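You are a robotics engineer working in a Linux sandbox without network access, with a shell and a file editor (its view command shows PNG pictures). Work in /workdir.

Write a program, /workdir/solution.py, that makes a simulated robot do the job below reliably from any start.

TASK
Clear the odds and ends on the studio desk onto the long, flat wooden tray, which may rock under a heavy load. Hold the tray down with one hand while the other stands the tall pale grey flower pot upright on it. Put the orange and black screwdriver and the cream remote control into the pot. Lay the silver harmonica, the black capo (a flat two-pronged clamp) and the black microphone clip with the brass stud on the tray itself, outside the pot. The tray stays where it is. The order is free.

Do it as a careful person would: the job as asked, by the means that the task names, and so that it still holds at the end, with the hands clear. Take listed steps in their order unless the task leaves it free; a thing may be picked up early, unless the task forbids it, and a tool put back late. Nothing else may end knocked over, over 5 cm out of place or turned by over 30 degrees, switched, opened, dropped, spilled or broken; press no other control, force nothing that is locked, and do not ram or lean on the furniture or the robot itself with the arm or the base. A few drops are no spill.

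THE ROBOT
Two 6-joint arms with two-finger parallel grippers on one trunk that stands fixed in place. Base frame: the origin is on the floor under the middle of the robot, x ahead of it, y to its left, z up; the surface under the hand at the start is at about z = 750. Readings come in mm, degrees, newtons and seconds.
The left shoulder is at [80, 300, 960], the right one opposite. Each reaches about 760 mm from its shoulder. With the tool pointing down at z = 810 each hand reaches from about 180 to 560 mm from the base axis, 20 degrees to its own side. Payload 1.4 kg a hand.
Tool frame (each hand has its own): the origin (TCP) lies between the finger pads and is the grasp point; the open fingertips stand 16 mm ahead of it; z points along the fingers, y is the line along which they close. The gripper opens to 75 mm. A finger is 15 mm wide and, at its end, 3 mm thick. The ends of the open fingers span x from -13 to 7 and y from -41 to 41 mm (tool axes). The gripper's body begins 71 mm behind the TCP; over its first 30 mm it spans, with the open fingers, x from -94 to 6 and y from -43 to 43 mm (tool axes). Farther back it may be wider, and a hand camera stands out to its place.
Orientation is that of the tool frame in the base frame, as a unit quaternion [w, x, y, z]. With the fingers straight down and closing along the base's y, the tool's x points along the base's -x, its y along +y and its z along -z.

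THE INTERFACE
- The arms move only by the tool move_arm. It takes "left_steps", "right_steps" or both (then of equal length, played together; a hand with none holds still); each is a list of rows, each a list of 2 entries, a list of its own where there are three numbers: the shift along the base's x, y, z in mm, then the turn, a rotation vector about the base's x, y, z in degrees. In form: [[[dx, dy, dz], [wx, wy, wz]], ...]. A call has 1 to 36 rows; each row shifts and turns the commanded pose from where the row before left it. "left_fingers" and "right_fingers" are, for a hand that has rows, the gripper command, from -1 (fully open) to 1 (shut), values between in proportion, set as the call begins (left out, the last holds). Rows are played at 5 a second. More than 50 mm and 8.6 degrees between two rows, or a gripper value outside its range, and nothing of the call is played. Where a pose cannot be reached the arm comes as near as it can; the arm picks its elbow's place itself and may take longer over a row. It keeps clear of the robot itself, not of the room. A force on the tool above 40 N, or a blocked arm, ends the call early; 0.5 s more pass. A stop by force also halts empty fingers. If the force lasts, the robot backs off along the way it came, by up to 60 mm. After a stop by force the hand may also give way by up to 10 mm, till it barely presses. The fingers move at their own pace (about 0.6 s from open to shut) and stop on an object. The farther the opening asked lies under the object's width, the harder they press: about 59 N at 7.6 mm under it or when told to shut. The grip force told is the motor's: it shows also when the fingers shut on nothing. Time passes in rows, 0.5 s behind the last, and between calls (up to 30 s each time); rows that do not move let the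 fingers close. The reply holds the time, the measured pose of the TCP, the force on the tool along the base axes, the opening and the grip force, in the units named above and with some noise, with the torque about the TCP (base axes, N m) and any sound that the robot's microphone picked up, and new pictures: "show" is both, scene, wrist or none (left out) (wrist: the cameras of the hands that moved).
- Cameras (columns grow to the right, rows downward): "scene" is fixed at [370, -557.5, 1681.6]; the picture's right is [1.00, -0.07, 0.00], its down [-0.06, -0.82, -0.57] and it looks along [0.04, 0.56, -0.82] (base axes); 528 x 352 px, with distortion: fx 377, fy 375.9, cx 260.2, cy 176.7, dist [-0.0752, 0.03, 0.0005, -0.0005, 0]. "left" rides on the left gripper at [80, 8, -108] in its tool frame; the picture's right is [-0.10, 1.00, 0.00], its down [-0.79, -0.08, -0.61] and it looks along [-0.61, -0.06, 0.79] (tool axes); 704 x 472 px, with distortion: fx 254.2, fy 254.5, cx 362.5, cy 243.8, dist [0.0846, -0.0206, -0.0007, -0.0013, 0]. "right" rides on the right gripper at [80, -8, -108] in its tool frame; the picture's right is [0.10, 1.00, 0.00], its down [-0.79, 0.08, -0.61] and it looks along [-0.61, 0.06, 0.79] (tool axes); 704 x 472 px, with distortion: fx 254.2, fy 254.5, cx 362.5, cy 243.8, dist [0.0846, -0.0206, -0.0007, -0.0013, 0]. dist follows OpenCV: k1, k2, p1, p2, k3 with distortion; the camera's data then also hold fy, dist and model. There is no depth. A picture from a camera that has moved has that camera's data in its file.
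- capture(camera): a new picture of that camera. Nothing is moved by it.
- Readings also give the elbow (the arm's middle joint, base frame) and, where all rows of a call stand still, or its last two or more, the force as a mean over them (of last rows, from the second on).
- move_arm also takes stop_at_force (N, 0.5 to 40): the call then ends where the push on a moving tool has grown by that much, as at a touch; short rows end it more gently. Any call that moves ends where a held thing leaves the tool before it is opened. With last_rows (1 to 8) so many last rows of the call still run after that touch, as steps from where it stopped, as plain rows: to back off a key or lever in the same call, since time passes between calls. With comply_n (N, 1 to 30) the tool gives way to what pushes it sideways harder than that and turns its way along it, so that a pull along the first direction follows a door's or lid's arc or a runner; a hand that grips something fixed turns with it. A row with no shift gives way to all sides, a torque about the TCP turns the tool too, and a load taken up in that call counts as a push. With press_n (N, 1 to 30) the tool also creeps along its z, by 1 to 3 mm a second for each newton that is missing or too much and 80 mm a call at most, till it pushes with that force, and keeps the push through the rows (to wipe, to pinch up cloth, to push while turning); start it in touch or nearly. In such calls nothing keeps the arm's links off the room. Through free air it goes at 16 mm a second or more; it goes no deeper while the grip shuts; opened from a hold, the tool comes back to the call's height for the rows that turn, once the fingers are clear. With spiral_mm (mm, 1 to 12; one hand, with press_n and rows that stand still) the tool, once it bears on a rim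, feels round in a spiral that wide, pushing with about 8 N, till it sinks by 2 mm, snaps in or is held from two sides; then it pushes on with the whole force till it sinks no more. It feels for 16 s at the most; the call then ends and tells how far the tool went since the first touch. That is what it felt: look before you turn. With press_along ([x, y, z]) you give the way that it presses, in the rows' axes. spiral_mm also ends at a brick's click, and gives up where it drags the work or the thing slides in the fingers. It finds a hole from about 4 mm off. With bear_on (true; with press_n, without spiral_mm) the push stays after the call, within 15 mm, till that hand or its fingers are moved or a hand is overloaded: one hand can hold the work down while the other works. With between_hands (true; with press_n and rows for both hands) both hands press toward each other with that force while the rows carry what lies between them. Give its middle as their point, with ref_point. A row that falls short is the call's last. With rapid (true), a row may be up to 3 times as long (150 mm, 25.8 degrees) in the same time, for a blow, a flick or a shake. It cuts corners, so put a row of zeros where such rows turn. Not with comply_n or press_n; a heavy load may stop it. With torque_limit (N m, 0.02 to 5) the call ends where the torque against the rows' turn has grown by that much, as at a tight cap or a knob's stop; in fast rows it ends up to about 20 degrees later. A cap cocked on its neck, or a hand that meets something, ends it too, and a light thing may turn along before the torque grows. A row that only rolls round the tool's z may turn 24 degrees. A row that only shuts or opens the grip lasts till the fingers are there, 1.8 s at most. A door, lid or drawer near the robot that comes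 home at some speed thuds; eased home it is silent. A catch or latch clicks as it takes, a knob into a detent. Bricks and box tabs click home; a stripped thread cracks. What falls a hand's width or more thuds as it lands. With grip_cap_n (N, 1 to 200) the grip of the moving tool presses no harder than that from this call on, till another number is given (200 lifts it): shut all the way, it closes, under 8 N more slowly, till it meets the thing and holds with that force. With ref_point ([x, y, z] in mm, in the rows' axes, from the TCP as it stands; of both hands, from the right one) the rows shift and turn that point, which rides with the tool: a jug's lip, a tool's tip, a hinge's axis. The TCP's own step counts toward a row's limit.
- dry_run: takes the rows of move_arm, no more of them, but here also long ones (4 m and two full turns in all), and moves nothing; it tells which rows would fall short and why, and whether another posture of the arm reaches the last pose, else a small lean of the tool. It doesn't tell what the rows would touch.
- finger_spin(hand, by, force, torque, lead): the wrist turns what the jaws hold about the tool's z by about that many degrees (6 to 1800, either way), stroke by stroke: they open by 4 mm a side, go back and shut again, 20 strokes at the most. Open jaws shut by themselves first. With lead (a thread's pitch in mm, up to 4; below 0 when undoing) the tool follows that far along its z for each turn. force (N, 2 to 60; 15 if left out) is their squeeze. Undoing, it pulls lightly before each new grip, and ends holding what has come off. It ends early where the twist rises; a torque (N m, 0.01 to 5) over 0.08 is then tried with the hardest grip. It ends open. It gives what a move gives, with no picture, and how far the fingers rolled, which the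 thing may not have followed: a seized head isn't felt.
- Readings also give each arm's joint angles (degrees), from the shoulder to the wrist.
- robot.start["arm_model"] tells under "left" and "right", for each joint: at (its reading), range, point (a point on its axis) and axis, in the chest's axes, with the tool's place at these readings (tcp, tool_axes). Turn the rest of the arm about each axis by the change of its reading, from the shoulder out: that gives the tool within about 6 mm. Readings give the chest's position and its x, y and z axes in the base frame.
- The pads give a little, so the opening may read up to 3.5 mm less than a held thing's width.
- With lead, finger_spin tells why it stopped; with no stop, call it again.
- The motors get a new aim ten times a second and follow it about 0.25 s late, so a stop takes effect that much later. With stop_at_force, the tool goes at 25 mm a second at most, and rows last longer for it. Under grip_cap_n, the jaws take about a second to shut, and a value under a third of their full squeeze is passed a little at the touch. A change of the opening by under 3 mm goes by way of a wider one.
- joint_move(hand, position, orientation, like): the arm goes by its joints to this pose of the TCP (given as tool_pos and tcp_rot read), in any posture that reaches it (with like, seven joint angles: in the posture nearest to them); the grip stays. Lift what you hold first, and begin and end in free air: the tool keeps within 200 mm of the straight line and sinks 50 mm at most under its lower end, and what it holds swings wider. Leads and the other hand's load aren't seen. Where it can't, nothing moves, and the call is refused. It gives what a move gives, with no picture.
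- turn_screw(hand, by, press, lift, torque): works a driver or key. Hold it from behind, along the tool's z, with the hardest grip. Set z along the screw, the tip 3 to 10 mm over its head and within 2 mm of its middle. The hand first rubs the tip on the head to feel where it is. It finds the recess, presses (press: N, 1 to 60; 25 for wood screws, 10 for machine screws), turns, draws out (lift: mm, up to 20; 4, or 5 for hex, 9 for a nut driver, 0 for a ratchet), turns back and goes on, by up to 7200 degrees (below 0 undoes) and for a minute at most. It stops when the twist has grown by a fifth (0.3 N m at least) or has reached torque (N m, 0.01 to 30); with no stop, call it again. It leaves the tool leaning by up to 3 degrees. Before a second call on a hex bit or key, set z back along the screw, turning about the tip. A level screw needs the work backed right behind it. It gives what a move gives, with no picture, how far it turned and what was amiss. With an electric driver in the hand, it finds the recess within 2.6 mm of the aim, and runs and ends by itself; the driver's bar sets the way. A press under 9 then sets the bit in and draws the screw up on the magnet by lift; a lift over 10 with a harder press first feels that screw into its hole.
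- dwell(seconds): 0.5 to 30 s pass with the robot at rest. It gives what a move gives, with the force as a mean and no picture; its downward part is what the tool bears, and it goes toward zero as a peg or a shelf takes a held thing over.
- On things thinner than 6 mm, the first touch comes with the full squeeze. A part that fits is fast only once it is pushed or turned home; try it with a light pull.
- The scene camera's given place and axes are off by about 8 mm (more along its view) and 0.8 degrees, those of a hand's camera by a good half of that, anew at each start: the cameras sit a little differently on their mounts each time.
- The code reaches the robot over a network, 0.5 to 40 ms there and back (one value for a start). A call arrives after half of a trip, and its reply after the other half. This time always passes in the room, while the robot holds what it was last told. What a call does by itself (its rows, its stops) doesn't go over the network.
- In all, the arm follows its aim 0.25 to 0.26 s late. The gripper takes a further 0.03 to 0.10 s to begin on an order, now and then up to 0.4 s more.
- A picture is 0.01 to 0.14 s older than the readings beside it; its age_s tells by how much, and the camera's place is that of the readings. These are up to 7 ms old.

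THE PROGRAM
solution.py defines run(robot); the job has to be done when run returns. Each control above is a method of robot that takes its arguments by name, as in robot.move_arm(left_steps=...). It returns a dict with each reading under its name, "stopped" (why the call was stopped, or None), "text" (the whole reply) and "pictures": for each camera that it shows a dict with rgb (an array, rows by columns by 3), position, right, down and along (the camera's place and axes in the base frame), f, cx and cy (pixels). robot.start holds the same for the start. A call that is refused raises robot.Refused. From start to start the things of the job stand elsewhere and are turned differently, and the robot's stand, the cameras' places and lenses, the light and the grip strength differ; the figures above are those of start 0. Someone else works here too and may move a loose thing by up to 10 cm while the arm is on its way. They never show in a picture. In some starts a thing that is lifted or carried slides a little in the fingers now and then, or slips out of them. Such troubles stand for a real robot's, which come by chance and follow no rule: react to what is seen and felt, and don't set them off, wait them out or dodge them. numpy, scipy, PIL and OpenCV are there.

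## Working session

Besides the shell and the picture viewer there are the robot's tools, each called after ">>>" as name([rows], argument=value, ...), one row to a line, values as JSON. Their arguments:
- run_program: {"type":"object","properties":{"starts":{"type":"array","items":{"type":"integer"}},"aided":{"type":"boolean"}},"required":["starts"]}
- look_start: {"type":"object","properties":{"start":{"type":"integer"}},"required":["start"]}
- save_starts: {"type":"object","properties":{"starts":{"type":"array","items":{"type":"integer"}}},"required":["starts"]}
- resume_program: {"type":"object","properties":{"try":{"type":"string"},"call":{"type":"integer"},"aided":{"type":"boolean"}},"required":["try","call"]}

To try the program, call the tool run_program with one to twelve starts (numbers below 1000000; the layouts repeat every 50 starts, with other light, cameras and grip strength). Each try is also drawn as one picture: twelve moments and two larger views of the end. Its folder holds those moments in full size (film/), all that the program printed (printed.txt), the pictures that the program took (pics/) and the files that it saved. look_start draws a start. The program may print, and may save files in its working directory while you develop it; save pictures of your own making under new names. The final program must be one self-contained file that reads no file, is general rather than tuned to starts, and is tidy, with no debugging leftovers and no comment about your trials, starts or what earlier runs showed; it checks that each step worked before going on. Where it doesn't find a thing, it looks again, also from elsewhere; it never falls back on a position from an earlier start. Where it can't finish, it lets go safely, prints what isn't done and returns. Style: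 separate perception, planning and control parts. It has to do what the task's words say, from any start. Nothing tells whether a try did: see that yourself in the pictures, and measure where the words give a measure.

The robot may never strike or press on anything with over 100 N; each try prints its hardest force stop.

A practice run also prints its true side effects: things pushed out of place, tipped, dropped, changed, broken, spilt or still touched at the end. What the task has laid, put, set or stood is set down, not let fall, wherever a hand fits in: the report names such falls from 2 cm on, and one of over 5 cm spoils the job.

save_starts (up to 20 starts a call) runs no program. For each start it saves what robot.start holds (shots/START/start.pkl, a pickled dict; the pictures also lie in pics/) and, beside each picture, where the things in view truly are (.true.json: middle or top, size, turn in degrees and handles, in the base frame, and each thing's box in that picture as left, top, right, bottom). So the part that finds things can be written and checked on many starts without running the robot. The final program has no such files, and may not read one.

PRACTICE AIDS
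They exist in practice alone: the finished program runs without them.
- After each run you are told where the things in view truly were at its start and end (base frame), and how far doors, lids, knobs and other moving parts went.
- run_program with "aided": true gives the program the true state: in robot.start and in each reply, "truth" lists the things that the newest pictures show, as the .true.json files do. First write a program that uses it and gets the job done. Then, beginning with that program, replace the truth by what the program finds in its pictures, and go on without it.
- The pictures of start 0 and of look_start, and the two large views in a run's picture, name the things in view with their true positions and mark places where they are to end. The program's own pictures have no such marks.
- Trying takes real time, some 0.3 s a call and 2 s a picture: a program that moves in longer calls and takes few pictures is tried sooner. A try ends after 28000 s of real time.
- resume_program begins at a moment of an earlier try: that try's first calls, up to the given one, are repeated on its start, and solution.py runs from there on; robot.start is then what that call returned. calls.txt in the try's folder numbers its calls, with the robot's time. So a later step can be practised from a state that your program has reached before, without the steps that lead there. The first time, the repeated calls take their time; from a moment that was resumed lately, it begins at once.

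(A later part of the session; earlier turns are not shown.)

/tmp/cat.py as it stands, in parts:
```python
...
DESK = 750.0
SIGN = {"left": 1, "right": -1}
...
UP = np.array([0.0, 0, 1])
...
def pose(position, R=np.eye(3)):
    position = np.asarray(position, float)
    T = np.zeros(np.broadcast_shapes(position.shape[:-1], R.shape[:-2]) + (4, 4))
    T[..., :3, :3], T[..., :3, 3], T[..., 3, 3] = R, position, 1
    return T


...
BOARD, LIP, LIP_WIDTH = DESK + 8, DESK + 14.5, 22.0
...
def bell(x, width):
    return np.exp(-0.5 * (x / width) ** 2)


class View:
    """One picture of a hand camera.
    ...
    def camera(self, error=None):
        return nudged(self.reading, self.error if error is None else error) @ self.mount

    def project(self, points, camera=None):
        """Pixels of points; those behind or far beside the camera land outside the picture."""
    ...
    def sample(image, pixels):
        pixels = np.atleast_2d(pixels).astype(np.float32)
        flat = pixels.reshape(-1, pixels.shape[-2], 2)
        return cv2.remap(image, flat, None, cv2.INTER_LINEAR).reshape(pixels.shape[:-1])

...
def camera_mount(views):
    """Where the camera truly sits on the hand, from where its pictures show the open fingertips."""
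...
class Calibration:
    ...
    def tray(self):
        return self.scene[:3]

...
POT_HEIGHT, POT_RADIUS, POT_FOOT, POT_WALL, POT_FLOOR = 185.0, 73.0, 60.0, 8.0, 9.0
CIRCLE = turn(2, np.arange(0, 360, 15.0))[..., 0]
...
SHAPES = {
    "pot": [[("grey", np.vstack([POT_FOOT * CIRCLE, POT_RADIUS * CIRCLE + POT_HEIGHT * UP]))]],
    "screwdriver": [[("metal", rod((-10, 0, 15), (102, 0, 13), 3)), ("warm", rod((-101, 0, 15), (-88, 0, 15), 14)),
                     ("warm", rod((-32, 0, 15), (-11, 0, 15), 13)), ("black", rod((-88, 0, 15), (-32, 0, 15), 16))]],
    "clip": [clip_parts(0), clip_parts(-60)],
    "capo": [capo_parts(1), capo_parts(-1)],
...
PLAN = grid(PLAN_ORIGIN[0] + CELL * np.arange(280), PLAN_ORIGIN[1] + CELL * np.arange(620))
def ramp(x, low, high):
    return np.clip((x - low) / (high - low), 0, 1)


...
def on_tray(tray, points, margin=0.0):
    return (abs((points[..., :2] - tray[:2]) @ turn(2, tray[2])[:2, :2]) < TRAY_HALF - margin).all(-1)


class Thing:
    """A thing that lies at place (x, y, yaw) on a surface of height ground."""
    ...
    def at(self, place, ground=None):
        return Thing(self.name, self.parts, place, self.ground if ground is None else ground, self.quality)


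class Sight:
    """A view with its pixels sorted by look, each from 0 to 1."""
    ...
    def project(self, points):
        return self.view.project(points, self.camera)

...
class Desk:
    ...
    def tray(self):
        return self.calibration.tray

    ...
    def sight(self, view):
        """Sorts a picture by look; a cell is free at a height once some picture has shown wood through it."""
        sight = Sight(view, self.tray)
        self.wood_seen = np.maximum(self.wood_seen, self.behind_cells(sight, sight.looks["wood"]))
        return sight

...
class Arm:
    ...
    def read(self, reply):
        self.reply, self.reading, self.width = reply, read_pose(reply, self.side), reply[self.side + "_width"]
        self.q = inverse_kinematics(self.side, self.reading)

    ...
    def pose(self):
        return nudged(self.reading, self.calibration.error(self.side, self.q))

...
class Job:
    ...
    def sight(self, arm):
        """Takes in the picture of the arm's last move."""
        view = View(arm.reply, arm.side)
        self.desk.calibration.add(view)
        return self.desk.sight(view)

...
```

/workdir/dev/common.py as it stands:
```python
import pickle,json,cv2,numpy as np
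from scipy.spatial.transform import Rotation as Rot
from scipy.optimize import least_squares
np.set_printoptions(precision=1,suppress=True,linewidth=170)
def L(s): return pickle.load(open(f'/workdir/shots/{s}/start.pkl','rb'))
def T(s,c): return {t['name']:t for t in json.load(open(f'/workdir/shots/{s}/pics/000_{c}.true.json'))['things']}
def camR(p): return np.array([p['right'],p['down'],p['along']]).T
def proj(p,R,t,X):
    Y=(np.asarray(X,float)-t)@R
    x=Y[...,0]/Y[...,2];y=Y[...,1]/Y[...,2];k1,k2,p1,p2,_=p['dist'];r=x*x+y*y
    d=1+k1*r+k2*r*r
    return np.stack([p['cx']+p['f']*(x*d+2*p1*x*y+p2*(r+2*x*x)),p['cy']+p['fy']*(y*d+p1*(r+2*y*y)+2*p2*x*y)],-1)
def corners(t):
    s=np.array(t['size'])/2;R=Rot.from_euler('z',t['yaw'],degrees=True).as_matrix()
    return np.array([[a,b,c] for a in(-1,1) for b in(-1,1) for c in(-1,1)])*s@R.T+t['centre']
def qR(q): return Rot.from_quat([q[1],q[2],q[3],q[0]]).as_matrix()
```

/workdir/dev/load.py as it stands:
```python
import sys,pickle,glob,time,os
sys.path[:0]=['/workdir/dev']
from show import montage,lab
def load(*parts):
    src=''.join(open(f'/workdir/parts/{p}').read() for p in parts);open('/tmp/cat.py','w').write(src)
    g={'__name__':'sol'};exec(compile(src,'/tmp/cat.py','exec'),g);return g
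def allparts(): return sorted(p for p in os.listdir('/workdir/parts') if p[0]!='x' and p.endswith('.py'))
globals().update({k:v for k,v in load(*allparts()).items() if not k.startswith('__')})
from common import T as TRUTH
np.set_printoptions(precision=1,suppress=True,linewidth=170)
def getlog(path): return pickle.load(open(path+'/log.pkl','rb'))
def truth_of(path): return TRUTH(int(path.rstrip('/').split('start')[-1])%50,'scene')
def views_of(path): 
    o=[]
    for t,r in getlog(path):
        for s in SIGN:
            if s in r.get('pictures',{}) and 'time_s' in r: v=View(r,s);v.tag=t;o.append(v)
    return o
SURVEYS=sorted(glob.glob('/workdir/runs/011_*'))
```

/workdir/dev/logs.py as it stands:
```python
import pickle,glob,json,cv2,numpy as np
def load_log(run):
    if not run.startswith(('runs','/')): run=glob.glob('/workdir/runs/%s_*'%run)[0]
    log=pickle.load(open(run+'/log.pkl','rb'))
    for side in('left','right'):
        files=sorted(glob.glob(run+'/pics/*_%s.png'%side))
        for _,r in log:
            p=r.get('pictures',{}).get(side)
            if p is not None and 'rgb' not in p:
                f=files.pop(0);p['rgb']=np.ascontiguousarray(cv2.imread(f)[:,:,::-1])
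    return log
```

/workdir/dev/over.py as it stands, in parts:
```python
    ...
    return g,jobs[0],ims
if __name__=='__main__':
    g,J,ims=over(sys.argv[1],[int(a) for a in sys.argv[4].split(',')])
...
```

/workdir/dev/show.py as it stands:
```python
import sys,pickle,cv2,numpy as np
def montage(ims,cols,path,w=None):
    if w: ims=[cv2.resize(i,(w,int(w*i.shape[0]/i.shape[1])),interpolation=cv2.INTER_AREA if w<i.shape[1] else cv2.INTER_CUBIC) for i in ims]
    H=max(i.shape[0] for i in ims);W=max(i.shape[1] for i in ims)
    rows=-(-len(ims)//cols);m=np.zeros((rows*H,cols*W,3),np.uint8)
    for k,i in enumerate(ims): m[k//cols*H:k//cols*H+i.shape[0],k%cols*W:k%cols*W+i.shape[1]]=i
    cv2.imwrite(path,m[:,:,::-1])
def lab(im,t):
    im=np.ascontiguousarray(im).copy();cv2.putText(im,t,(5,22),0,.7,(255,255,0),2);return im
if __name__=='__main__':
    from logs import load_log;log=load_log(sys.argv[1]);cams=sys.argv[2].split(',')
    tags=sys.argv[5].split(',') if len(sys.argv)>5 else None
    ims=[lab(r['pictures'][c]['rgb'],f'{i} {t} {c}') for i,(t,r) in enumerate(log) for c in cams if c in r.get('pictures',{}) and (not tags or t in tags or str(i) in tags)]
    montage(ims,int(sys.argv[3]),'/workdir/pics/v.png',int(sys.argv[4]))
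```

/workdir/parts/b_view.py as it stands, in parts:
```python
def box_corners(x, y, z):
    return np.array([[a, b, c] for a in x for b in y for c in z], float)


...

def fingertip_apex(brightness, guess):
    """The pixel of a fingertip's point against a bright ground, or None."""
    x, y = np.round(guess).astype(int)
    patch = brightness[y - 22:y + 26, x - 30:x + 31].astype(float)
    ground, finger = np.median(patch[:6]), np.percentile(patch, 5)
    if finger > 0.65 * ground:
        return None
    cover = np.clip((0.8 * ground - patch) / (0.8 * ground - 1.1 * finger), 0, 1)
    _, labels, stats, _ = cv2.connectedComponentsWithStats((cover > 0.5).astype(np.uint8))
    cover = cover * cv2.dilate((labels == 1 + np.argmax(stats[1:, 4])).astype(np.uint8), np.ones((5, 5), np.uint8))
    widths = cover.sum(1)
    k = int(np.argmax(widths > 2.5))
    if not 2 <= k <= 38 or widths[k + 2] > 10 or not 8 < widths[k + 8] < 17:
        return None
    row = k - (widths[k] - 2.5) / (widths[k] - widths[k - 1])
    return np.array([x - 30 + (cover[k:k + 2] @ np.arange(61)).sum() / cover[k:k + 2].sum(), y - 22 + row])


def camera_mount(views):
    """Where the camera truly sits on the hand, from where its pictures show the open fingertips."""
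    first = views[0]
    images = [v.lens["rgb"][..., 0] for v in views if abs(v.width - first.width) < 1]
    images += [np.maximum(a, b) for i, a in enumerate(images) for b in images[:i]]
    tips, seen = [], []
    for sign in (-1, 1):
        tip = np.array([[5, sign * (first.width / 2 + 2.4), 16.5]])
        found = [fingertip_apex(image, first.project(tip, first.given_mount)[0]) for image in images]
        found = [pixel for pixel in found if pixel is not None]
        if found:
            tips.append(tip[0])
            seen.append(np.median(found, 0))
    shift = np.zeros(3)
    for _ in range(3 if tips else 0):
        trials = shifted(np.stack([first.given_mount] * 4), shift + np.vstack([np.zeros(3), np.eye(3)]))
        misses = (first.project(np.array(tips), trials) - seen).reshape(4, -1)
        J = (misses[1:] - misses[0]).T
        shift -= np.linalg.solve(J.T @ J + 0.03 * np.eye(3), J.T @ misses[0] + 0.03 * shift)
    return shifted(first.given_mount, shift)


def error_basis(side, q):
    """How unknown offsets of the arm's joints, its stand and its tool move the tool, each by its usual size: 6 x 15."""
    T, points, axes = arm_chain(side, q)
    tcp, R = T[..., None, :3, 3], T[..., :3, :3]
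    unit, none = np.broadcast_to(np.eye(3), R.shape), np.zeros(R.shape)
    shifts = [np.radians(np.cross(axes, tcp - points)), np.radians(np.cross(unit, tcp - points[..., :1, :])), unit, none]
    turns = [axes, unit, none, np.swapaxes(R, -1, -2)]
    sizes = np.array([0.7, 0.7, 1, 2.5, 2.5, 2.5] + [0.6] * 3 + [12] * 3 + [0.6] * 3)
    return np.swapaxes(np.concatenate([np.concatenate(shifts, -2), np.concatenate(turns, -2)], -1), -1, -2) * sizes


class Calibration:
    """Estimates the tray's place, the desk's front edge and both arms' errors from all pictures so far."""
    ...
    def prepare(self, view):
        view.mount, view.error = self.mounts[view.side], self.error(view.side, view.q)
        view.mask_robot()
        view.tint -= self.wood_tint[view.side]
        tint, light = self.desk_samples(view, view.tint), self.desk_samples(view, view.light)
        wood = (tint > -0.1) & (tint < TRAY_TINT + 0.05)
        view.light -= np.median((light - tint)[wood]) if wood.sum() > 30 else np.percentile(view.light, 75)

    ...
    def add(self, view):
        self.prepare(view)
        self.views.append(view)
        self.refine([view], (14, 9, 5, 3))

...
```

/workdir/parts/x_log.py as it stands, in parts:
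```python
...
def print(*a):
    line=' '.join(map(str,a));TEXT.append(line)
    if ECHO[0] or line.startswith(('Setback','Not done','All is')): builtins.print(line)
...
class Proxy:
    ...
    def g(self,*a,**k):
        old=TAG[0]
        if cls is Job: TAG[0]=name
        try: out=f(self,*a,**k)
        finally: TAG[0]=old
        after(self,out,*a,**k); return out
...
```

```bash
cd /workdir && echo ==36; sed -n 7,75p runs/015_start36/debug.txt | grep -v recover | cut -c1-120; echo ==25;  grep -B9 -A9 "^Setback: stopped" runs/015_start25/debug.txt | grep -v '!!' | cut -c1-120
```

```text
==36
  find pot [ 673. -221.    0.] q0.69 v0
  find screwdriver [633.   47.4 270.5] q0.68 v0
  find clip [658.8 207.8 252. ] q0.60 v0
  find capo [631.  -98.   -1.6] q0.74 v0
  find remote [ 439.  -366.3   89.5] q0.83 v0
  find harmonica [440.  217.   90.7] q0.73 v0
  find tablet [740.   -8.5   0. ] q0.89 v0
tray [506.8 -59.7   0.1 401.7] -1
 (ahead) capo -110.0 None 1.0s
 (ahead) capo -110.0 None 0.6s
 (ahead) clip -110.0 None 1.3s
 (ahead) clip -110.0 None 1.3s
 (ahead) capo -110.0 None 0.4s
 (ahead) capo -110.0 None 0.4s
plan clip -110.0 left 1.7 w52 o75 skew-10 [651 214 775 y-117 l-11 t16] 0.6s
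    7 park r t44 [236 -298 920 y0 l5 t0] e [ 1.3  1.9  0.8 -0.2 -0.7  0.6] w 74.6 b [-6 -7  6 -1 -1 -1]
    8 approach l t49 [655 212 838 y-118 l-12 t16] e [ 3.9 -1.5  2.1 -0.3 -0.8 -0.3] w 74.9 b [ 0  0  0 -4  1 -4]
  find clip [656.2 209.5 256.6] q0.88 v0 pic 8 own [ 0.9  0.  -0.3  0.  -0.   0. ]
    9 pick_up l t51 [650 214 789 y-113 l-12 t16] e [ 1.4 -1.   1.7 -0.2 -0.4 -0.4] w 74.9 b [ 0  0  0 -4  1 -4]
    10 pick_up l t54 [651 215 786 y-114 l-13 t16] e [ 3.9 -0.1 17.2  1.3 -1.6 -0.3] w 74.9 b [ 0  0  0 -4  1 -4]
  touch 10.4
Setback: the fingers met something on the way down
    14 seek l t60 [587 202 901 y-111 l-7 t8] e [ 0.7  0.8  4.4  0.1  0.3 -0.3] w 74.9 b [ 0  0  0 -4  1 -4]
  find clip [657.1 212.1 258. ] q0.88 v0 pic 14 own [ 1.3  1.1  1.3 -0.   0.1 -0. ]
 (ahead) capo -110.0 None 1.9s
 (ahead) capo -110.0 None 1.0s
 (ahead) clip -110.0 None 2.2s
 (ahead) clip -110.0 None 1.9s
 (ahead) capo -110.0 None 0.5s
 (ahead) capo -110.0 None 0.6s
plan clip -110.0 left 1.8 w52 o75 skew0 [648 218 778 y-101 l-12 t20] 1.6s
    15 approach l t83 [643 222 839 y-101 l-11 t19] e [-4.7  4.2  1.2  0.1  0.8  0.1] w 74.9 b [  0  14 -14  -4   3  -2]
  find clip [658.1 213.5 256.6] q0.89 v0 pic 15 own [ 0.2  0.  -0.2  0.  -0.   0. ]
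    16 pick_up l t86 [650 218 790 y-103 l-12 t20] e [ 0.7 -1.5  0.2  0.2 -0.3 -0. ] w 74.9 b [  0  14 -14  -4   3  -2]
    17 pick_up l t88 [650 219 789 y-103 l-13 t20] e [ 1.6  0.1 18.7  0.9 -0.6  0.1] w 74.9 b [  0  14 -14  -4   3  -2]
  touch 11.8
Setback: the fingers met something on the way down
    21 seek l t94 [629 206 909 y-95 l3 t20] e [ 3.3  0.4  6.5 -0.3 -0.6  0.2] w 74.9 b [  0   5 -12  -4   3  -2]
  find clip [656.7 211.9 256. ] q0.87 v0 pic 21 own [-0.   0.   0.4  0.   0.1 -0.1]
 (ahead) capo -110.0 None 1.3s
 (ahead) capo -110.0 None 0.5s
 (ahead) clip -110.0 None 1.4s
 (ahead) clip -110.0 None 1.6s
 (ahead) capo -110.0 None 0.4s
 (ahead) capo -110.0 None 0.4s
plan clip -110.0 left 1.7 w52 o75 skew0 [648 217 777 y-103 l-18 t20] 0.6s
    22 approach l t115 [646 216 840 y-103 l-17 t20] e [-1.  -1.   2.8 -0.2 -0.4  0.3] w 74.9 b [  0  15 -18  -2   3  -7]
  find clip [657.8 210.1 257.4] q0.89 v0 pic 22 own [-0.1 -0.   0.1 -0.1  0.  -0.1]
    23 pick_up l t118 [651 215 791 y-103 l-18 t20] e [ 2.6 -0.2  2.   0.1 -0.6 -0.3] w 74.9 b [  0  15 -18  -2   3  -7]
    24 pick_up l t120 [650 214 789 y-103 l-20 t20] e [ 2.8 -0.5 19.   1.8 -1.4 -0.1] w 74.9 b [  0  15 -18  -2   3  -7]
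  touch 12.2
Setback: the fingers met something on the way down
    28 seek l t127 [617 169 877 y-116 l-15 t17] e [ 2.9 -3.5  3.   0.1 -0.7 -0.1] w 74.9 b [ 0 -1 -4 -4 -3 -8]
  find clip [658.  211.7 258. ] q0.86 v0 pic 28 own [ 0.1  0.   0.9 -0.   0.1 -0.1]
 (ahead) capo -110.0 None 1.3s
 (ahead) capo -110.0 None 0.4s
 (ahead) clip -110.0 None 1.5s
 (ahead) clip -110.0 None 1.5s
 (ahead) capo -110.0 None 0.4s
 (ahead) capo -110.0 None 0.4s
plan clip -110.0 left 1.7 w52 o75 skew-10 [650 217 775 y-111 l-17 t16] 0.8s
    29 approach l t148 [646 217 839 y-112 l-17 t15] e [-3.4  0.7  4.1 -0.1  0.4 -0.2] w 74.9 b [  0  12 -20  -4   0  -8]
  find clip [657.4 212.7 256.6] q0.90 v0 pic 29 own [-0.1  0.   0.2 -0.   0.  -0. ]
==25
  find clip [427.8  71.5 175.2] q0.89 v0 pic 31 own [-0.1  2.3 -1.2  0.   0.3 -0. ]
plan capo -110.0 left 1.2 w43 o66 skew12 [528 -87 769 y-78 l36 t4] 0.9s
    32 approach l t102 [528 -90 839 y-78 l36 t4] e [ 0.3 -3.  10.3 -0.6 -0.5 -0.5] w 65.8 b [ 1 -3  2 -9 -3  2]
  find capo [527.2 -95.5  -1.1] q0.90 v0 pic 32 own [-0.7  0.8 -1.2  0.2  0.   0.2]
    33 pick_up l t104 [529 -88 783 y-79 l36 t4] e [-0.1 -2.7  1.9 -0.6 -0.4 -0.1] w 65.8 b [ 1 -3  2 -9 -3  2]
    34 pick_up l t107 [531 -89 771 y-79 l37 t4] e [ 2.  -3.1  8.9 -0.9 -0.7 -0.2] w 65.8 b [ 1 -3  2 -9 -3  2]
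  touch 1.8
  grip 44.8 of 43
Setback: stopped in row 10 (left hand): the held thing left the tool; the commanded pose is now the measured one
    37 recover l t113 [534 -92 819 y-79 l38 t5] e [ 3.2 -1.2  4.3 -0.5 -0.5  0.1] w 0.0 b [ 1 -3  2 -9 -3  2]
    39 recover l t117 [538 -95 875 y-79 l39 t5] e [ 4.3 -2.9  4.7 -0.9 -0.8  0. ] w 30.0 b [ 1 -3 14 -9 -3  1]
    40 park l t121 [309 328 896 y0 l4 t0] e [-0.6 -1.8 -3.7 -0.2  0.2 -0. ] w 30.0 b [-2 -6 14 -3 -2  1]
    41 seek r t126 [434 -93 928 y99 l-5 t-2] e [-5.5  1.4 -1.6 -0.1  0.4 -0. ] w 75.1 b [  7  10 -16   6   3   1]
  find capo [ 519.  -131.    36.8] q0.85 v0 pic 41 own [ 1.8 -0.5  0.4 -0.  -0.1  0. ]
plan capo -110.0 left 1.3 w43 o66 skew0 [516 -119 769 y-53 l42 t-4] 1.1s
    42 park r t135 [238 -300 923 y0 l5 t0] e [ 3.2 -0.6  3.1 -0.2 -0.4  0.3] w 75.1 b [ 6  7 -7  3  2  3]
    43 approach l t140 [514 -117 826 y-52 l41 t-4] e [-1.3  2.5 -2.4  0.2  0.6  0.1] w 66.1 b [ 0 -5 10 -5 -2  0]
  find capo [ 518.2 -128.7   36.8] q0.89 v0 pic 43 own [-0.5  0.6 -1.4  0.1  0.1  0.1]
    44 pick_up l t142 [515 -115 782 y-53 l42 t-3] e [ 0.5  2.4  1.1  0.  -0.3 -0.1] w 66.1 b [ 0 -5 10 -5 -2  0]
    45 pick_up l t144 [517 -118 769 y-53 l42 t-3] e [ 1.8 -0.4  7.4 -0.4 -0.5 -0.1] w 66.1 b [ 0 -5 10 -5 -2  0]
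  touch 0.3
  grip 42.6 of 43
Setback: stopped in row 9 (left hand): the held thing left the tool; the commanded pose is now the measured one
    48 recover l t150 [517 -115 809 y-53 l42 t-3] e [-0.6  1.3 -3.1  0.1  0.2 -0. ] w 0.0 b [ 0 -5 10 -5 -2  0]
    50 recover l t154 [517 -113 865 y-53 l42 t-3] e [-0.2  2.8 -5.   0.4  0.4 -0.2] w 30.3 b [ 0 -8  6 -5 -2  0]
    51 park l t158 [311 333 901 y0 l5 t0] e [ 1.2  3.9  1.6  0.  -0.6  0.4] w 30.3 b [ 4 -8  7 -3 -1  4]
    52 seek r t162 [425 -101 875 y94 l-2 t-9] e [-2.1  2.5 -3.  -0.3 -0.   0.1] w 75.1 b [  5   7 -10   3   2   0]
  find capo [ 527.6 -130.1   28.9] q0.84 v0 pic 52 own [-0.   0.   0.8  0.1  0.   0. ]
plan capo -110.0 left 1.3 w43 o66 skew0 [526 -118 766 y-61 l42 t0] 0.8s
    53 park r t171 [235 -301 921 y0 l4 t0] e [ 0.2 -1.3  1.8 -0.3  0.1  0.6] w 75.1 b [ 5  6 -5  3 -1  7]
    54 approach l t175 [520 -124 832 y-61 l42 t0] e [-5.2 -5.6  5.7 -0.5  0.  -0.3] w 66.1 b [ 2  0  2 -3 -1 -1]
  find capo [ 525.9 -130.1   27.6] q0.89 v0 pic 54 own [-0.8  0.6 -1.2  0.   0.1  0.1]
```

```bash
cd /workdir/dev && export OMP_NUM_THREADS=1 OPENBLAS_NUM_THREADS=1 && cat > tfing.py <<'E'
from load import *
from logs import load_log
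ims=[]
for run,side in (('015_start39','right'),('015_start39','left'),('015_start36','right'),('015_start1','right')):
    V=[View(r,s) for t,r in load_log('/workdir/runs/'+run) for s in SIGN if s in r.get('pictures',{})][:8]
    views=[v for v in V if v.side==side];first=views[0];M=camera_mount(views)
    im=np.max([v.lens['rgb'] for v in views],0);x0,y0=240,190;k=4
    c=cv2.resize(im[y0:y0+110,x0:x0+250],None,fx=k,fy=k,interpolation=cv2.INTER_CUBIC)
    for s in(-1,1):
        w=first.width/2
        for P,col in(([[x,s*w,z] for x,z in((5,16.5),(0,16),(-5,13),(-10,8),(-16,0),(-28,-9),(-40,-18))],(255,0,0)),([[7,s*(w+t),z] for t,z in((3,16),(5,8),(7.5,0),(13,-18))],(0,255,0))):
            for p in first.project(np.array(P,float),M): cv2.circle(c,tuple(np.round((p-[x0,y0]+.5)*k).astype(int)),2,col,-1)
    ims.append(lab(c,run+side))
montage(ims,2,'/workdir/pics/v.png',800)
E
python tfing.py
```

```text
(no output)
```

View /workdir/pics/v.png

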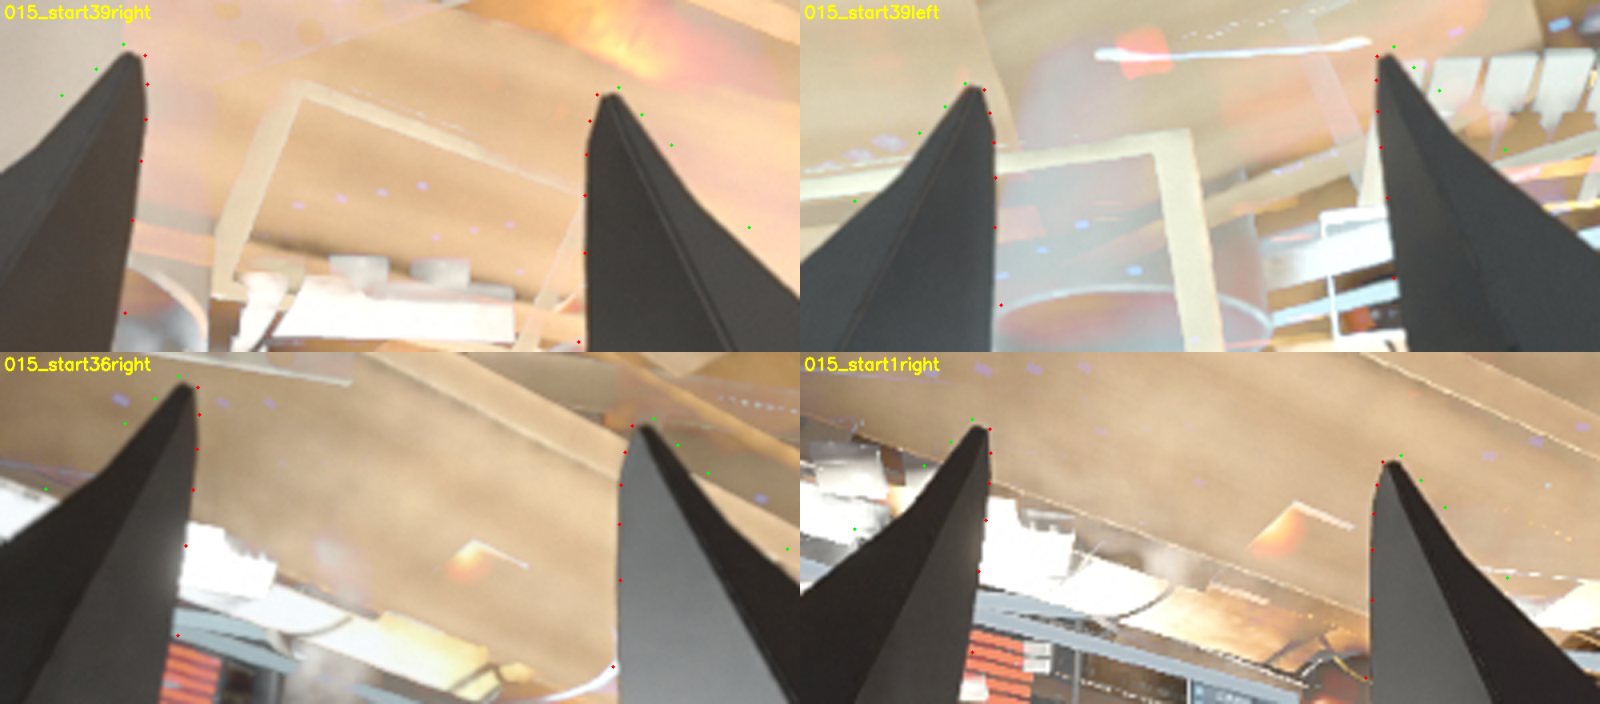

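```bash
cd /workdir/dev && export OMP_NUM_THREADS=1 OPENBLAS_NUM_THREADS=1 && cat > tfing.py <<'E'
from load import *
from logs import load_log
RUNS=sorted(r for r in glob.glob('/workdir/runs/01[1345]*') if os.path.exists(r+'/log.pkl'))
XZ=np.array([(0,15),(-5,12),(-10,8),(-16,0),(-22,-4),(-28,-9),(5,14),(5,10),(5,5),(5,0),(5,-6),(5,-12),(5,-18)],float)
Y0=np.array([0,0,0,0,0,0,3,4,5,6.5,8,10,13])
res=[];data=[]
for run in RUNS:
    V=[View(r,s) for t,r in load_log(run) for s in SIGN if s in r.get('pictures',{})][:8]
    for side in SIGN:
        views=[v for v in V if v.side==side];first=views[0];M=camera_mount(views)
        im=np.max([v.lens['rgb'][...,0] for v in views],0).astype(np.float32)
        im=np.sqrt(im)
        ys=np.arange(-4,4.01,.1)
        for s in(-1,1):
            P=np.stack([XZ[:,:1]+0*ys,s*(first.width/2+Y0[:,None]+ys),XZ[:,1:]+0*ys],-1)
            pr=View.sample(im,first.project(P,M));g=gaussian_filter1d(pr,4,axis=1,order=1)*np.r_[[-1]*6,[1]*7][:,None]
            res.append(Y0+ys[g.argmax(1)]);data.append((side,s))
res=np.array(res);np.set_printoptions(precision=2)
print(np.median(res,0));print(np.median(abs(res-np.median(res,0)),0))
for k in set(data): print(k,np.median(res[[d==k for d in data]],0))
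E
python tfing.py
```

```text
[ 0.2  -0.25  0.   -0.3   0.5   1.1   3.9   4.6   5.5   6.3   7.4   8.9  11.5 ]
[0.1  0.15 0.1  0.2  0.2  0.2  0.2  0.3  0.3  0.25 0.3  0.35 0.35]
('left', -1) [ 0.1 -0.4  0.  -0.3  0.4  1.2  4.1  4.8  5.7  6.7  7.8  9.3 11.8]
('right', 1) [ 0.2 -0.3  0.  -0.4  0.7  1.3  4.2  4.9  5.9  6.7  7.7  9.2 11.7]
('left', 1) [ 0.2 -0.2 -0.1 -0.1  0.5  1.1  3.7  4.4  5.4  6.2  7.3  8.7 11.2]
('right', -1) [ 0.3 -0.1  0.  -0.2  0.5  1.   3.8  4.5  5.4  6.3  7.4  8.8 11.2]
```

```bash
cd /workdir && python - <<'E'
p='parts/b_view.py';s=open(p).read()
a=s.index('def fingertip_apex');b=s.index('def error_basis')
open('dev/old_mount.py','w').write(s[a:b].replace('def camera_mount','def old_mount'))
s=s[:a]+'''# A finger's outline as the hand's camera sees it, along its back and its front: x, y beyond half the opening, z.
FINGER_EDGES = np.array([[[0, 0.2, 15], [-2.5, 0, 13.5], [-5, -0.2, 12], [-10, 0, 8], [-16, -0.3, 0], [-22, 0.5, -4], [-28, 1.1, -9]],
                         [[5, 3.9, 14], [5, 4.6, 10], [5, 5.5, 5], [5, 6.3, 0], [5, 7.4, -6], [5, 8.9, -12], [5, 11.5, -18]]])


def camera_mount(views):
    """Where the camera truly sits on the hand, from where its pictures show the dark, open fingers."""
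    first, half = views[0], np.mean([view.width for view in views]) / 2
    edges = np.stack([(FINGER_EDGES + [0, half, 0]) * [1, sign, 1] for sign in (-1, 1)])
    outward = np.array([[1, -1], [-1, 1]])[..., None, None] * np.array([0, 1, 0])
    images = [np.log(cv2.GaussianBlur(view.lens["rgb"][..., 0].astype(np.float32), (0, 0), 0.7) + 20) for view in views]
    shift = np.zeros(3)
    for step, count, gap in ((1.0, 12, 1.6), (0.2, 7, 0.6)):
        steps = step * np.arange(-count, count + 1)
        shifts = shift + box_corners(steps, steps, 2 * steps)
        mounts = first.given_mount @ pose(shifts)
        outside, inside = (first.project((edges + sign * gap * outward).reshape(-1, 3), mounts) for sign in (1, -1))
        scores = sum(np.tanh(2 * (View.sample(image, outside) - View.sample(image, inside))).mean(1) for image in images)
        shift = shifts[np.argmax(scores - ((shifts / [60, 60, 120]) ** 2).sum(1))]
    return first.given_mount @ pose(shift)


'''+s[b:]
open(p,'w').write(s)
E
cd dev && export OMP_NUM_THREADS=1 OPENBLAS_NUM_THREADS=1 && cat > tmount.py <<'E'
from load import *
from logs import load_log
exec(open('old_mount.py').read())
for run in sorted(r for r in glob.glob('/workdir/runs/01[1345]*') if os.path.exists(r+'/log.pkl')):
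    V=[View(r,s) for t,r in load_log(run) for s in SIGN if s in r.get('pictures',{})][:8];out=[]
    for side in SIGN:
        views=[v for v in V if v.side==side];first=views[0];t0=time.time();M=camera_mount(views);t=time.time()-t0;O=old_mount(views)
        out.append('%s %s diff %s %.1fs'%(side,(M-first.given_mount)[:3,3]@M[:3,:3],(M-O)[:3,3]@M[:3,:3],t))
    print(run[-12:],*out)
E
python tmount.py
```

```text
/011_start23 left [ 4.2  2.8 -0.8] diff [-0.4 -1.3  2.2] 0.2s right [ 2.2 -4.2  2.8] diff [-0.2 -0.4  0.8] 0.2s
/011_start36 left [3.4 2.4 1.6] diff [-0.3  0.8  0.1] 0.2s right [-3.8  3.2  5.2] diff [ 0.2 -0.7  1. ] 0.2s
/011_start39 left [  3.6   2.  -12.4] diff [ 0.4 -0.5  0.4] 0.2s right [ 3.4 -0.6  9.2] diff [-0.3 -0.2  0.4] 0.2s
s/011_start4 left [-1.  -2.2  8. ] diff [ 0.2 -0.8  1.5] 0.2s right [ 0.2 -1.2  8.4] diff [-0.4  0.1  0.4] 0.2s
/011_start44 left [ -1.2  -4.6 -10. ] diff [-0.1 -0.1 -0.3] 0.2s right [-3.2 -0.8  0.8] diff [ 0.2 -0.6  1.2] 0.2s
s/011_start9 left [-1.8  0.4 -2.4] diff [-0.1 -1.3  1.6] 0.2s right [-2.6 -3.2  8. ] diff [-0.2 -0.9  2.1] 0.2s
s/013_start5 left [-5.8  2.8  2.4] diff [ 0.1 -0.6 -0.1] 0.2s right [-4.6  0.2  2.4] diff [-0.1 -0.3  0.4] 0.2s
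s/014_start1 left [-5.2 -1.4 -3.6] diff [ 0.7 -0.6 -2.2] 0.2s right [  1.2  -1.4 -14.4] diff [-0.  -0.1 -0.4] 0.2s
s/014_start3 left [ 5.6  0.4 -2.8] diff [-0.2 -0.9  1.8] 0.2s right [-0.2  2.6  0.8] diff [ 0.  -0.5  1. ] 0.2s
s/014_start4 left [-1.  -2.2  8. ] diff [ 0.2 -0.8  1.4] 0.2s right [ 0.2 -1.   8. ] diff [-0.4  0.3  0. ] 0.2s
s/014_start9 left [-1.8  0.2 -2. ] diff [-0.1 -1.4  2. ] 0.2s right [-2.6 -2.8  7.6] diff [-0.2 -0.4  1.5] 0.2s
s/015_start1 left [-5.2 -1.4 -3.6] diff [  3.9  -3.1 -16.9] 0.2s right [  1.2  -1.4 -14.4] diff [-0.  -0.1 -0.3] 0.2s
/015_start10 left [  2.6   2.  -11.2] diff [ 0.4  0.1 -1.2] 0.2s right [-0.8  1.   5.2] diff [-0.2 -0.4  0.9] 0.2s
/015_start25 left [ 1.8 -6.  17.2] diff [ 0.1 -0.2  0.6] 0.2s right [-2.2  3.2 -0.8] diff [-2.2 -0.6 -6.4] 0.2s
/015_start36 left [3.4 2.2 2. ] diff [-0.3  0.7  0.6] 0.2s right [-3.8  3.2  5.2] diff [ 0.2 -0.7  0.8] 0.2s
/015_start39 left [  3.6   2.2 -12.8] diff [ 0.4 -0.3  0. ] 0.2s right [ 3.4 -0.6  9.2] diff [-0.3 -0.2  0.4] 0.2s
/015_start44 left [-1.2 -4.8 -9.6] diff [-0.1 -0.3  0.1] 0.2s right [-3.2 -0.8  0.8] diff [ 0.2 -0.6  1. ] 0.2s
```

```bash
cd /workdir && python - <<'E'
p='parts/b_view.py';s=open(p).read()
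a=s.index('FINGER_EDGES = ');b=s.index('def camera_mount')
s=s[:a]+'''FINGER_EDGES = np.array([[[0, 1.0, 15], [-2.5, 0.8, 13.5], [-5, 0.6, 12], [-10, 0.8, 8], [-16, 0.5, 0], [-22, 1.3, -4], [-28, 1.9, -9]],
                         [[5, 4.7, 14], [5, 5.4, 10], [5, 6.3, 5], [5, 7.1, 0], [5, 8.2, -6], [5, 9.7, -12], [5, 12.3, -18]]])


'''+s[b:]
open(p,'w').write(s)
E
cd dev && export OMP_NUM_THREADS=1 OPENBLAS_NUM_THREADS=1 && cat > data.py <<'E'
# calibrated pictures of past tries, cached
from load import *
from logs import load_log
cv2.setNumThreads(1)
os.makedirs('/workdir/cache',exist_ok=True)
def runs(*keys): return sorted(r for r in glob.glob('/workdir/runs/0*') if os.path.exists(r+'/log.pkl') and r.split('/')[-1]>'011' and (not keys or any(k in r+'.' for k in keys)))
def name(run): return run.split('/')[-1].replace('_start','s')
def get(run,only=None):
    if '/' not in run: run=runs(run+'.')[0]
    log=load_log(run);P=[(i,t,r,s) for i,(t,r) in enumerate(log) for s in SIGN if s in r.get('pictures',{})];f='/workdir/cache/'+name(run)+'.pkl'
    if not os.path.exists(f):
        C=Calibration([View(r,s) for _,_,r,s in P[:8]]);errs=[v.error for v in C.views];scenes=[C.scene]*8
        for _,_,r,s in P[8:]:
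            v=View(r,s);C.add(v);errs.append(v.error);scenes.append(C.scene);v.tint=v.light=v.usable=None
        pickle.dump(({k:v for k,v in C.__dict__.items() if k!='views'},errs,scenes),open(f,'wb'))
    d,errs,scenes=pickle.load(open(f,'rb'));C=Calibration.__new__(Calibration);C.__dict__.update(d);C.scene=scenes[0];V=[]
    for k,((i,t,r,s),e,sc) in enumerate(zip(P,errs,scenes)):
        if only and not only(k,i,t): continue
        v=View(r,s);C.error=lambda *a:e;C.prepare(v);v.index,v.tag,v.tray,v.k=i,t,sc[:3],k;V.append(v)
    del C.error;C.views=V[:8]
    return C,V
def warm(run): get(run,lambda *a:False)
def pmap(f,a):
    from multiprocessing import Pool
    with Pool(2,maxtasksperchild=2) as p: return p.map(f,a,1)
def draw(view,things,crop=None):
    im=np.ascontiguousarray(view.lens['rgb']).copy()
    for t in things:
        for s in t.solids:
            px=view.project(s)
            if abs(px).max()<3000: cv2.polylines(im,[cv2.convexHull((px*8).astype(np.int32))],True,(255,0,255),1,16,3)
            if t.name=='pot': cv2.polylines(im,[(px[24:]*8).astype(np.int32)],True,(255,0,0),1,16,3)
    return im
if __name__=='__main__': pmap(warm,runs())
E
time python data.py; ls ../cache
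```

```text
011s23.pkl
011s36.pkl
011s39.pkl
011s4.pkl
011s44.pkl
011s9.pkl
013s5.pkl
014s1.pkl
014s3.pkl
014s4.pkl
014s9.pkl
015s1.pkl
015s10.pkl
015s25.pkl
015s36.pkl
015s39.pkl
015s44.pklmultiprocessing.pool.RemoteTraceback: 
"""
Traceback (most recent call last):
  File "/workdir/dev/data.py", line 22, in warm
    def warm(run): get(run,lambda *a:False)
                   ~~~^^^^^^^^^^^^^^^^^^^^^
  File "/workdir/dev/data.py", line 20, in get
    del C.error;C.views=V[:8]
        ^^^^^^^
AttributeError: 'Calibration' object has no attribute 'error'
"""

The above exception was the direct cause of the following exception:

Traceback (most recent call last):
  File "/workdir/dev/data.py", line 34, in <module>
    if __name__=='__main__': pmap(warm,runs())
                             ~~~~^^^^^^^^^^^^^
  File "/workdir/dev/data.py", line 25, in pmap
    with Pool(2,maxtasksperchild=2) as p: return p.map(f,a,1)
                                                 ~~~~~^^^^^^^
AttributeError: 'Calibration' object has no attribute 'error'

real	0m35.601s
user	1m6.065s
sys	0m1.976s
```

```bash
cd /workdir/dev && sed -i 's/del C.error;C.views/C.__dict__.pop("error",0);C.views/' data.py && export OMP_NUM_THREADS=1 OPENBLAS_NUM_THREADS=1 && cat > rim.py <<'E'
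from data import *
def edge_distances(view):
    """For each of eight directions, how far each pixel is from an edge that runs that way."""
    slopes = np.array([np.gradient(cv2.GaussianBlur(image, (0, 0), 0.9)) for image in (view.light, 0.8 * view.tint)])
    dy, dx = np.where((slopes[0] ** 2).sum(0) > (slopes[1] ** 2).sum(0), *slopes)
    edges = cv2.Canny(np.int16(1000 * dx), np.int16(1000 * dy), 8, 16, L2gradient=True) > 0
    angle = np.degrees(np.arctan2(dx, -dy))
    return np.stack([cv2.distanceTransform(np.uint8(~(edges & (abs((angle - a + 90) % 180 - 90) < 20))), cv2.DIST_L2, 3) for a in np.arange(0, 180, 22.5)])

def edge_match(sight, pixels, along, tolerance):
    k = np.round(np.degrees(np.arctan2(along[..., 1], along[..., 0])) / 22.5) % 8
    rows = sight.edges.shape[1]
    stacked = np.stack([pixels[..., 0], np.clip(pixels[..., 1], 0, rows - 1) + k * rows], -1)
    return bell(View.sample(sight.edges.reshape(8 * rows, -1), stacked), tolerance)

def rim_scores(sight, centres, step):
    rings = np.array([POT_RADIUS, POT_RADIUS - POT_WALL, 0.75 * POT_RADIUS, 0.45 * POT_RADIUS])[:, None, None] * CIRCLE
    pixels = sight.project(centres[:, None] + rings.reshape(-1, 3)).reshape(len(centres), 4, -1, 2)
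    flat = pixels.reshape(len(centres), -1, 2)
    seen = View.sample(sight.usable, flat).reshape(pixels.shape[:-1])
    along = np.roll(pixels[:, :2], 1, 2) - np.roll(pixels[:, :2], -1, 2)
    tolerance = 1.2 + 0.6 * step * sight.view.lens["f"] / np.linalg.norm(centres - sight.camera[:3, 3], axis=1, keepdims=True)
    edges = edge_match(sight, flat[:, :48], along.reshape(len(centres), -1, 2), tolerance)
    edges = (edges * seen[:, :2].reshape(len(centres), -1)).sum(1) / np.maximum(seen[:, :2].sum((1, 2)), 36)
    mouth = (View.sample(sight.mouth, flat[:, 48:]) * seen[:, 2:].reshape(len(centres), -1)).sum(1) / np.maximum(seen[:, 2:].sum((1, 2)), 24)
    return edges * mouth

def find_rim(sight, tray, allowed):
    sight.edges=edge_distances(sight.view);v=sight.view
    sight.mouth=ramp(v.tint,0.25,0.4)*ramp(-v.tint,-0.95,-0.8)*ramp(v.light,-1.5,-1.1)*ramp(sight.edges.min(0),-2,2)
    spots = PLAN[::2, ::2][allowed[::2, ::2]]
    centres = spots + (np.where(on_tray(tray, spots), BOARD, DESK) + POT_HEIGHT)[:, None] * UP
    centres = centres[View.sample(sight.mouth, sight.project(centres)[:,None])[:,0] > 0.1]
    if not len(centres): return Thing("pot", SHAPES["pot"][0], [0,0,0], DESK, 0),0
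    scores, best = rim_scores(sight, centres, 4), (0, centres[0])
    for _ in range(6):
        centre = centres[np.argmax(scores)]
        scores[np.linalg.norm(centres - centre, axis=1) < 10] = 0
        for step in (1.6, 0.5):
            steps = step * np.arange(-4, 5)
            trials = centre + box_corners(steps, steps, steps)
            fine = rim_scores(sight, trials, step - 0.5)
            centre = trials[np.argmax(fine)]
        best = max(best, (fine.max(), centre), key=lambda entry: entry[0])
    ground = BOARD if on_tray(tray, best[1]) else DESK
    return Thing("pot", SHAPES["pot"][0], [*best[1][:2], 0], ground, best[0]),best[1][2]-POT_HEIGHT-ground
def one(run):
    C,V=get(run);out=[]
    cells = (PLAN[..., 0] > C.scene[3]) & (PLAN[..., 0] < C.scene[3] + 400) & (abs(PLAN[..., 1] - C.tray[1]) < 560)
    for v in V:
        S=Sight(v,C.tray);t0=time.time();p,dz=find_rim(S,C.tray,cells);o=p.place[:2]-C.tray[:2]+[450,-10]
        out.append((name(run),v.index,v.side[0],v.tag,p.quality,o,dz,time.time()-t0,cv2.resize(draw(v,[p.at(p.place,p.ground+dz)]),(352,236),interpolation=cv2.INTER_AREA)))
    return out
if __name__=='__main__':
    R=sum(pmap(one,runs(*sys.argv[1:])),[]);pickle.dump(R,open('/tmp/rim.pkl','wb'))
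    for n in dict.fromkeys(r[0] for r in R):
        print(n,' '.join('%d%s:%.2f(%d,%d,%d)'%(r[1],r[2],r[4],*r[5],r[6]) for r in R if r[0]==n and r[4]>0.3))
    print(np.max([r[7] for r in R]))
E
time python rim.py 015 014
```

```text
014s1 2l:0.32(622,240,-3) 4r:0.36(625,-172,0) 5r:0.71(616,-167,5) 6r:0.46(628,-164,0)
014s3 2l:0.45(623,-166,5) 3l:0.63(646,-184,-3) 5r:0.53(616,-170,5) 6r:0.40(621,-172,1)
014s4 2l:0.48(618,-167,6) 3l:0.50(631,-204,-1) 6r:0.32(548,-292,5)
014s9 3l:0.33(739,-252,1) 5r:0.63(614,-169,8) 6r:0.67(614,-173,6)
015s1 2l:0.33(626,242,-5) 4r:0.36(633,-174,-3) 5r:0.70(616,-167,5) 6r:0.47(619,-171,3) 114r:0.64(615,-164,8) 122r:0.36(622,-163,0) 130r:0.73(613,-167,6) 138r:0.60(616,-163,8) 146r:0.54(621,-163,5)
015s10 2l:0.41(637,-170,0) 3l:0.71(639,-183,-2) 5r:0.58(619,-173,3) 6r:0.38(638,-170,-6) 32r:0.69(621,-172,2) 38r:0.58(620,-166,2) 48r:0.49(469,-118,2) 52r:0.62(469,-116,8) 58r:0.47(481,-110,-3) 68r:0.35(479,-119,-1) 72r:0.41(477,-118,-4) 78r:0.51(468,-125,3) 88r:0.55(472,-123,2)
015s25 5r:0.69(614,-169,7) 6r:0.65(613,-172,7) 65l:0.34(698,-360,0) 70r:0.61(614,-175,4) 80r:0.37(457,-120,3) 84r:0.62(457,-117,6) 85r:0.55(458,-123,8) 95r:0.61(550,-95,3) 101r:0.36(581,-83,-6) 105r:0.49(557,-101,3) 111r:0.41(583,-84,-6) 115r:0.50(555,-93,5) 121r:0.42(577,-87,-4) 125r:0.48(558,-95,6) 131r:0.38(580,-84,-4)
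015s36 2l:0.33(560,246,-1) 3l:0.57(651,-217,-1) 5r:0.50(618,-174,3) 6r:0.53(614,-170,6) 79r:0.46(619,-164,4) 89r:0.53(468,-124,3) 93r:0.50(465,-123,7) 103r:0.49(468,-119,7) 110r:0.50(464,-123,4) 120r:0.37(499,-121,-4) 124r:0.67(460,-123,6) 130r:0.47(462,-126,5) 140r:0.45(463,-123,3)
015s39 1l:0.33(776,349,0) 2l:0.50(655,-149,-2) 3l:0.63(649,-146,3) 28r:0.34(639,-141,7) 56l:0.33(608,229,0) 61r:0.54(645,-148,4) 72r:0.61(594,-170,4) 78r:0.67(599,-174,3) 88r:0.56(449,-154,1) 103r:0.55(452,-148,8) 119r:0.41(450,-147,7)
015s44 2l:0.49(622,-164,3) 3l:0.69(628,-176,-1) 5r:0.55(613,-170,5) 8l:0.31(625,-170,4) 56r:0.69(616,-168,5) 66r:0.59(459,-126,6) 81r:0.42(467,-120,8) 96r:0.33(466,-121,0)
1.1548559665679932
real	1m5.596s
user	1m46.848s
sys	0m9.067s
```

```bash
cd /workdir/dev && export OMP_NUM_THREADS=1 OPENBLAS_NUM_THREADS=1 && python - <<'E'
from rim import *
print(TRUTH(5,'scene')['flower pot'])
ims=[]
for run,idx in (('015_start25',(80,84)),('015_start10',(3,48,58)),('015_start44',(96,))):
    C,V=get(run,lambda k,i,t:i in idx)
    cells = (PLAN[..., 0] > C.scene[3]) & (PLAN[..., 0] < C.scene[3] + 400) & (abs(PLAN[..., 1] - C.tray[1]) < 560)
    for v in V:
        S=Sight(v,C.tray);p,dz=find_rim(S,C.tray,cells);im=v.lens['rgb'].copy();im[S.edges.min(0)==0]=(0,255,0)
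        c=p.pose[:3,3]+(POT_HEIGHT+dz)*UP
        for r in(73,65):
            for q in v.project(c+r*CIRCLE): cv2.circle(im,tuple(np.round(q).astype(int)),2,(255,0,0),-1)
        m=v.project(c[None])[0];x=int(np.clip(m[0]-230,0,704-460));y=int(np.clip(m[1]-150,0,472-300));ims.append(lab(im[y:y+300,x:x+460],'%d %.2f'%(v.index,p.quality)))
montage(ims,3,'/workdir/pics/v.png',600)
E
```

```text
{'name': 'flower pot', 'centre': [620.0, -170.0, 843.0], 'size': [148.0, 144.0, 185.0], 'yaw': -90.0, 'tilt': 0, 'foot_top_z': [750.0, 935.0], 'box': [156, 232, 237, 341]}
```

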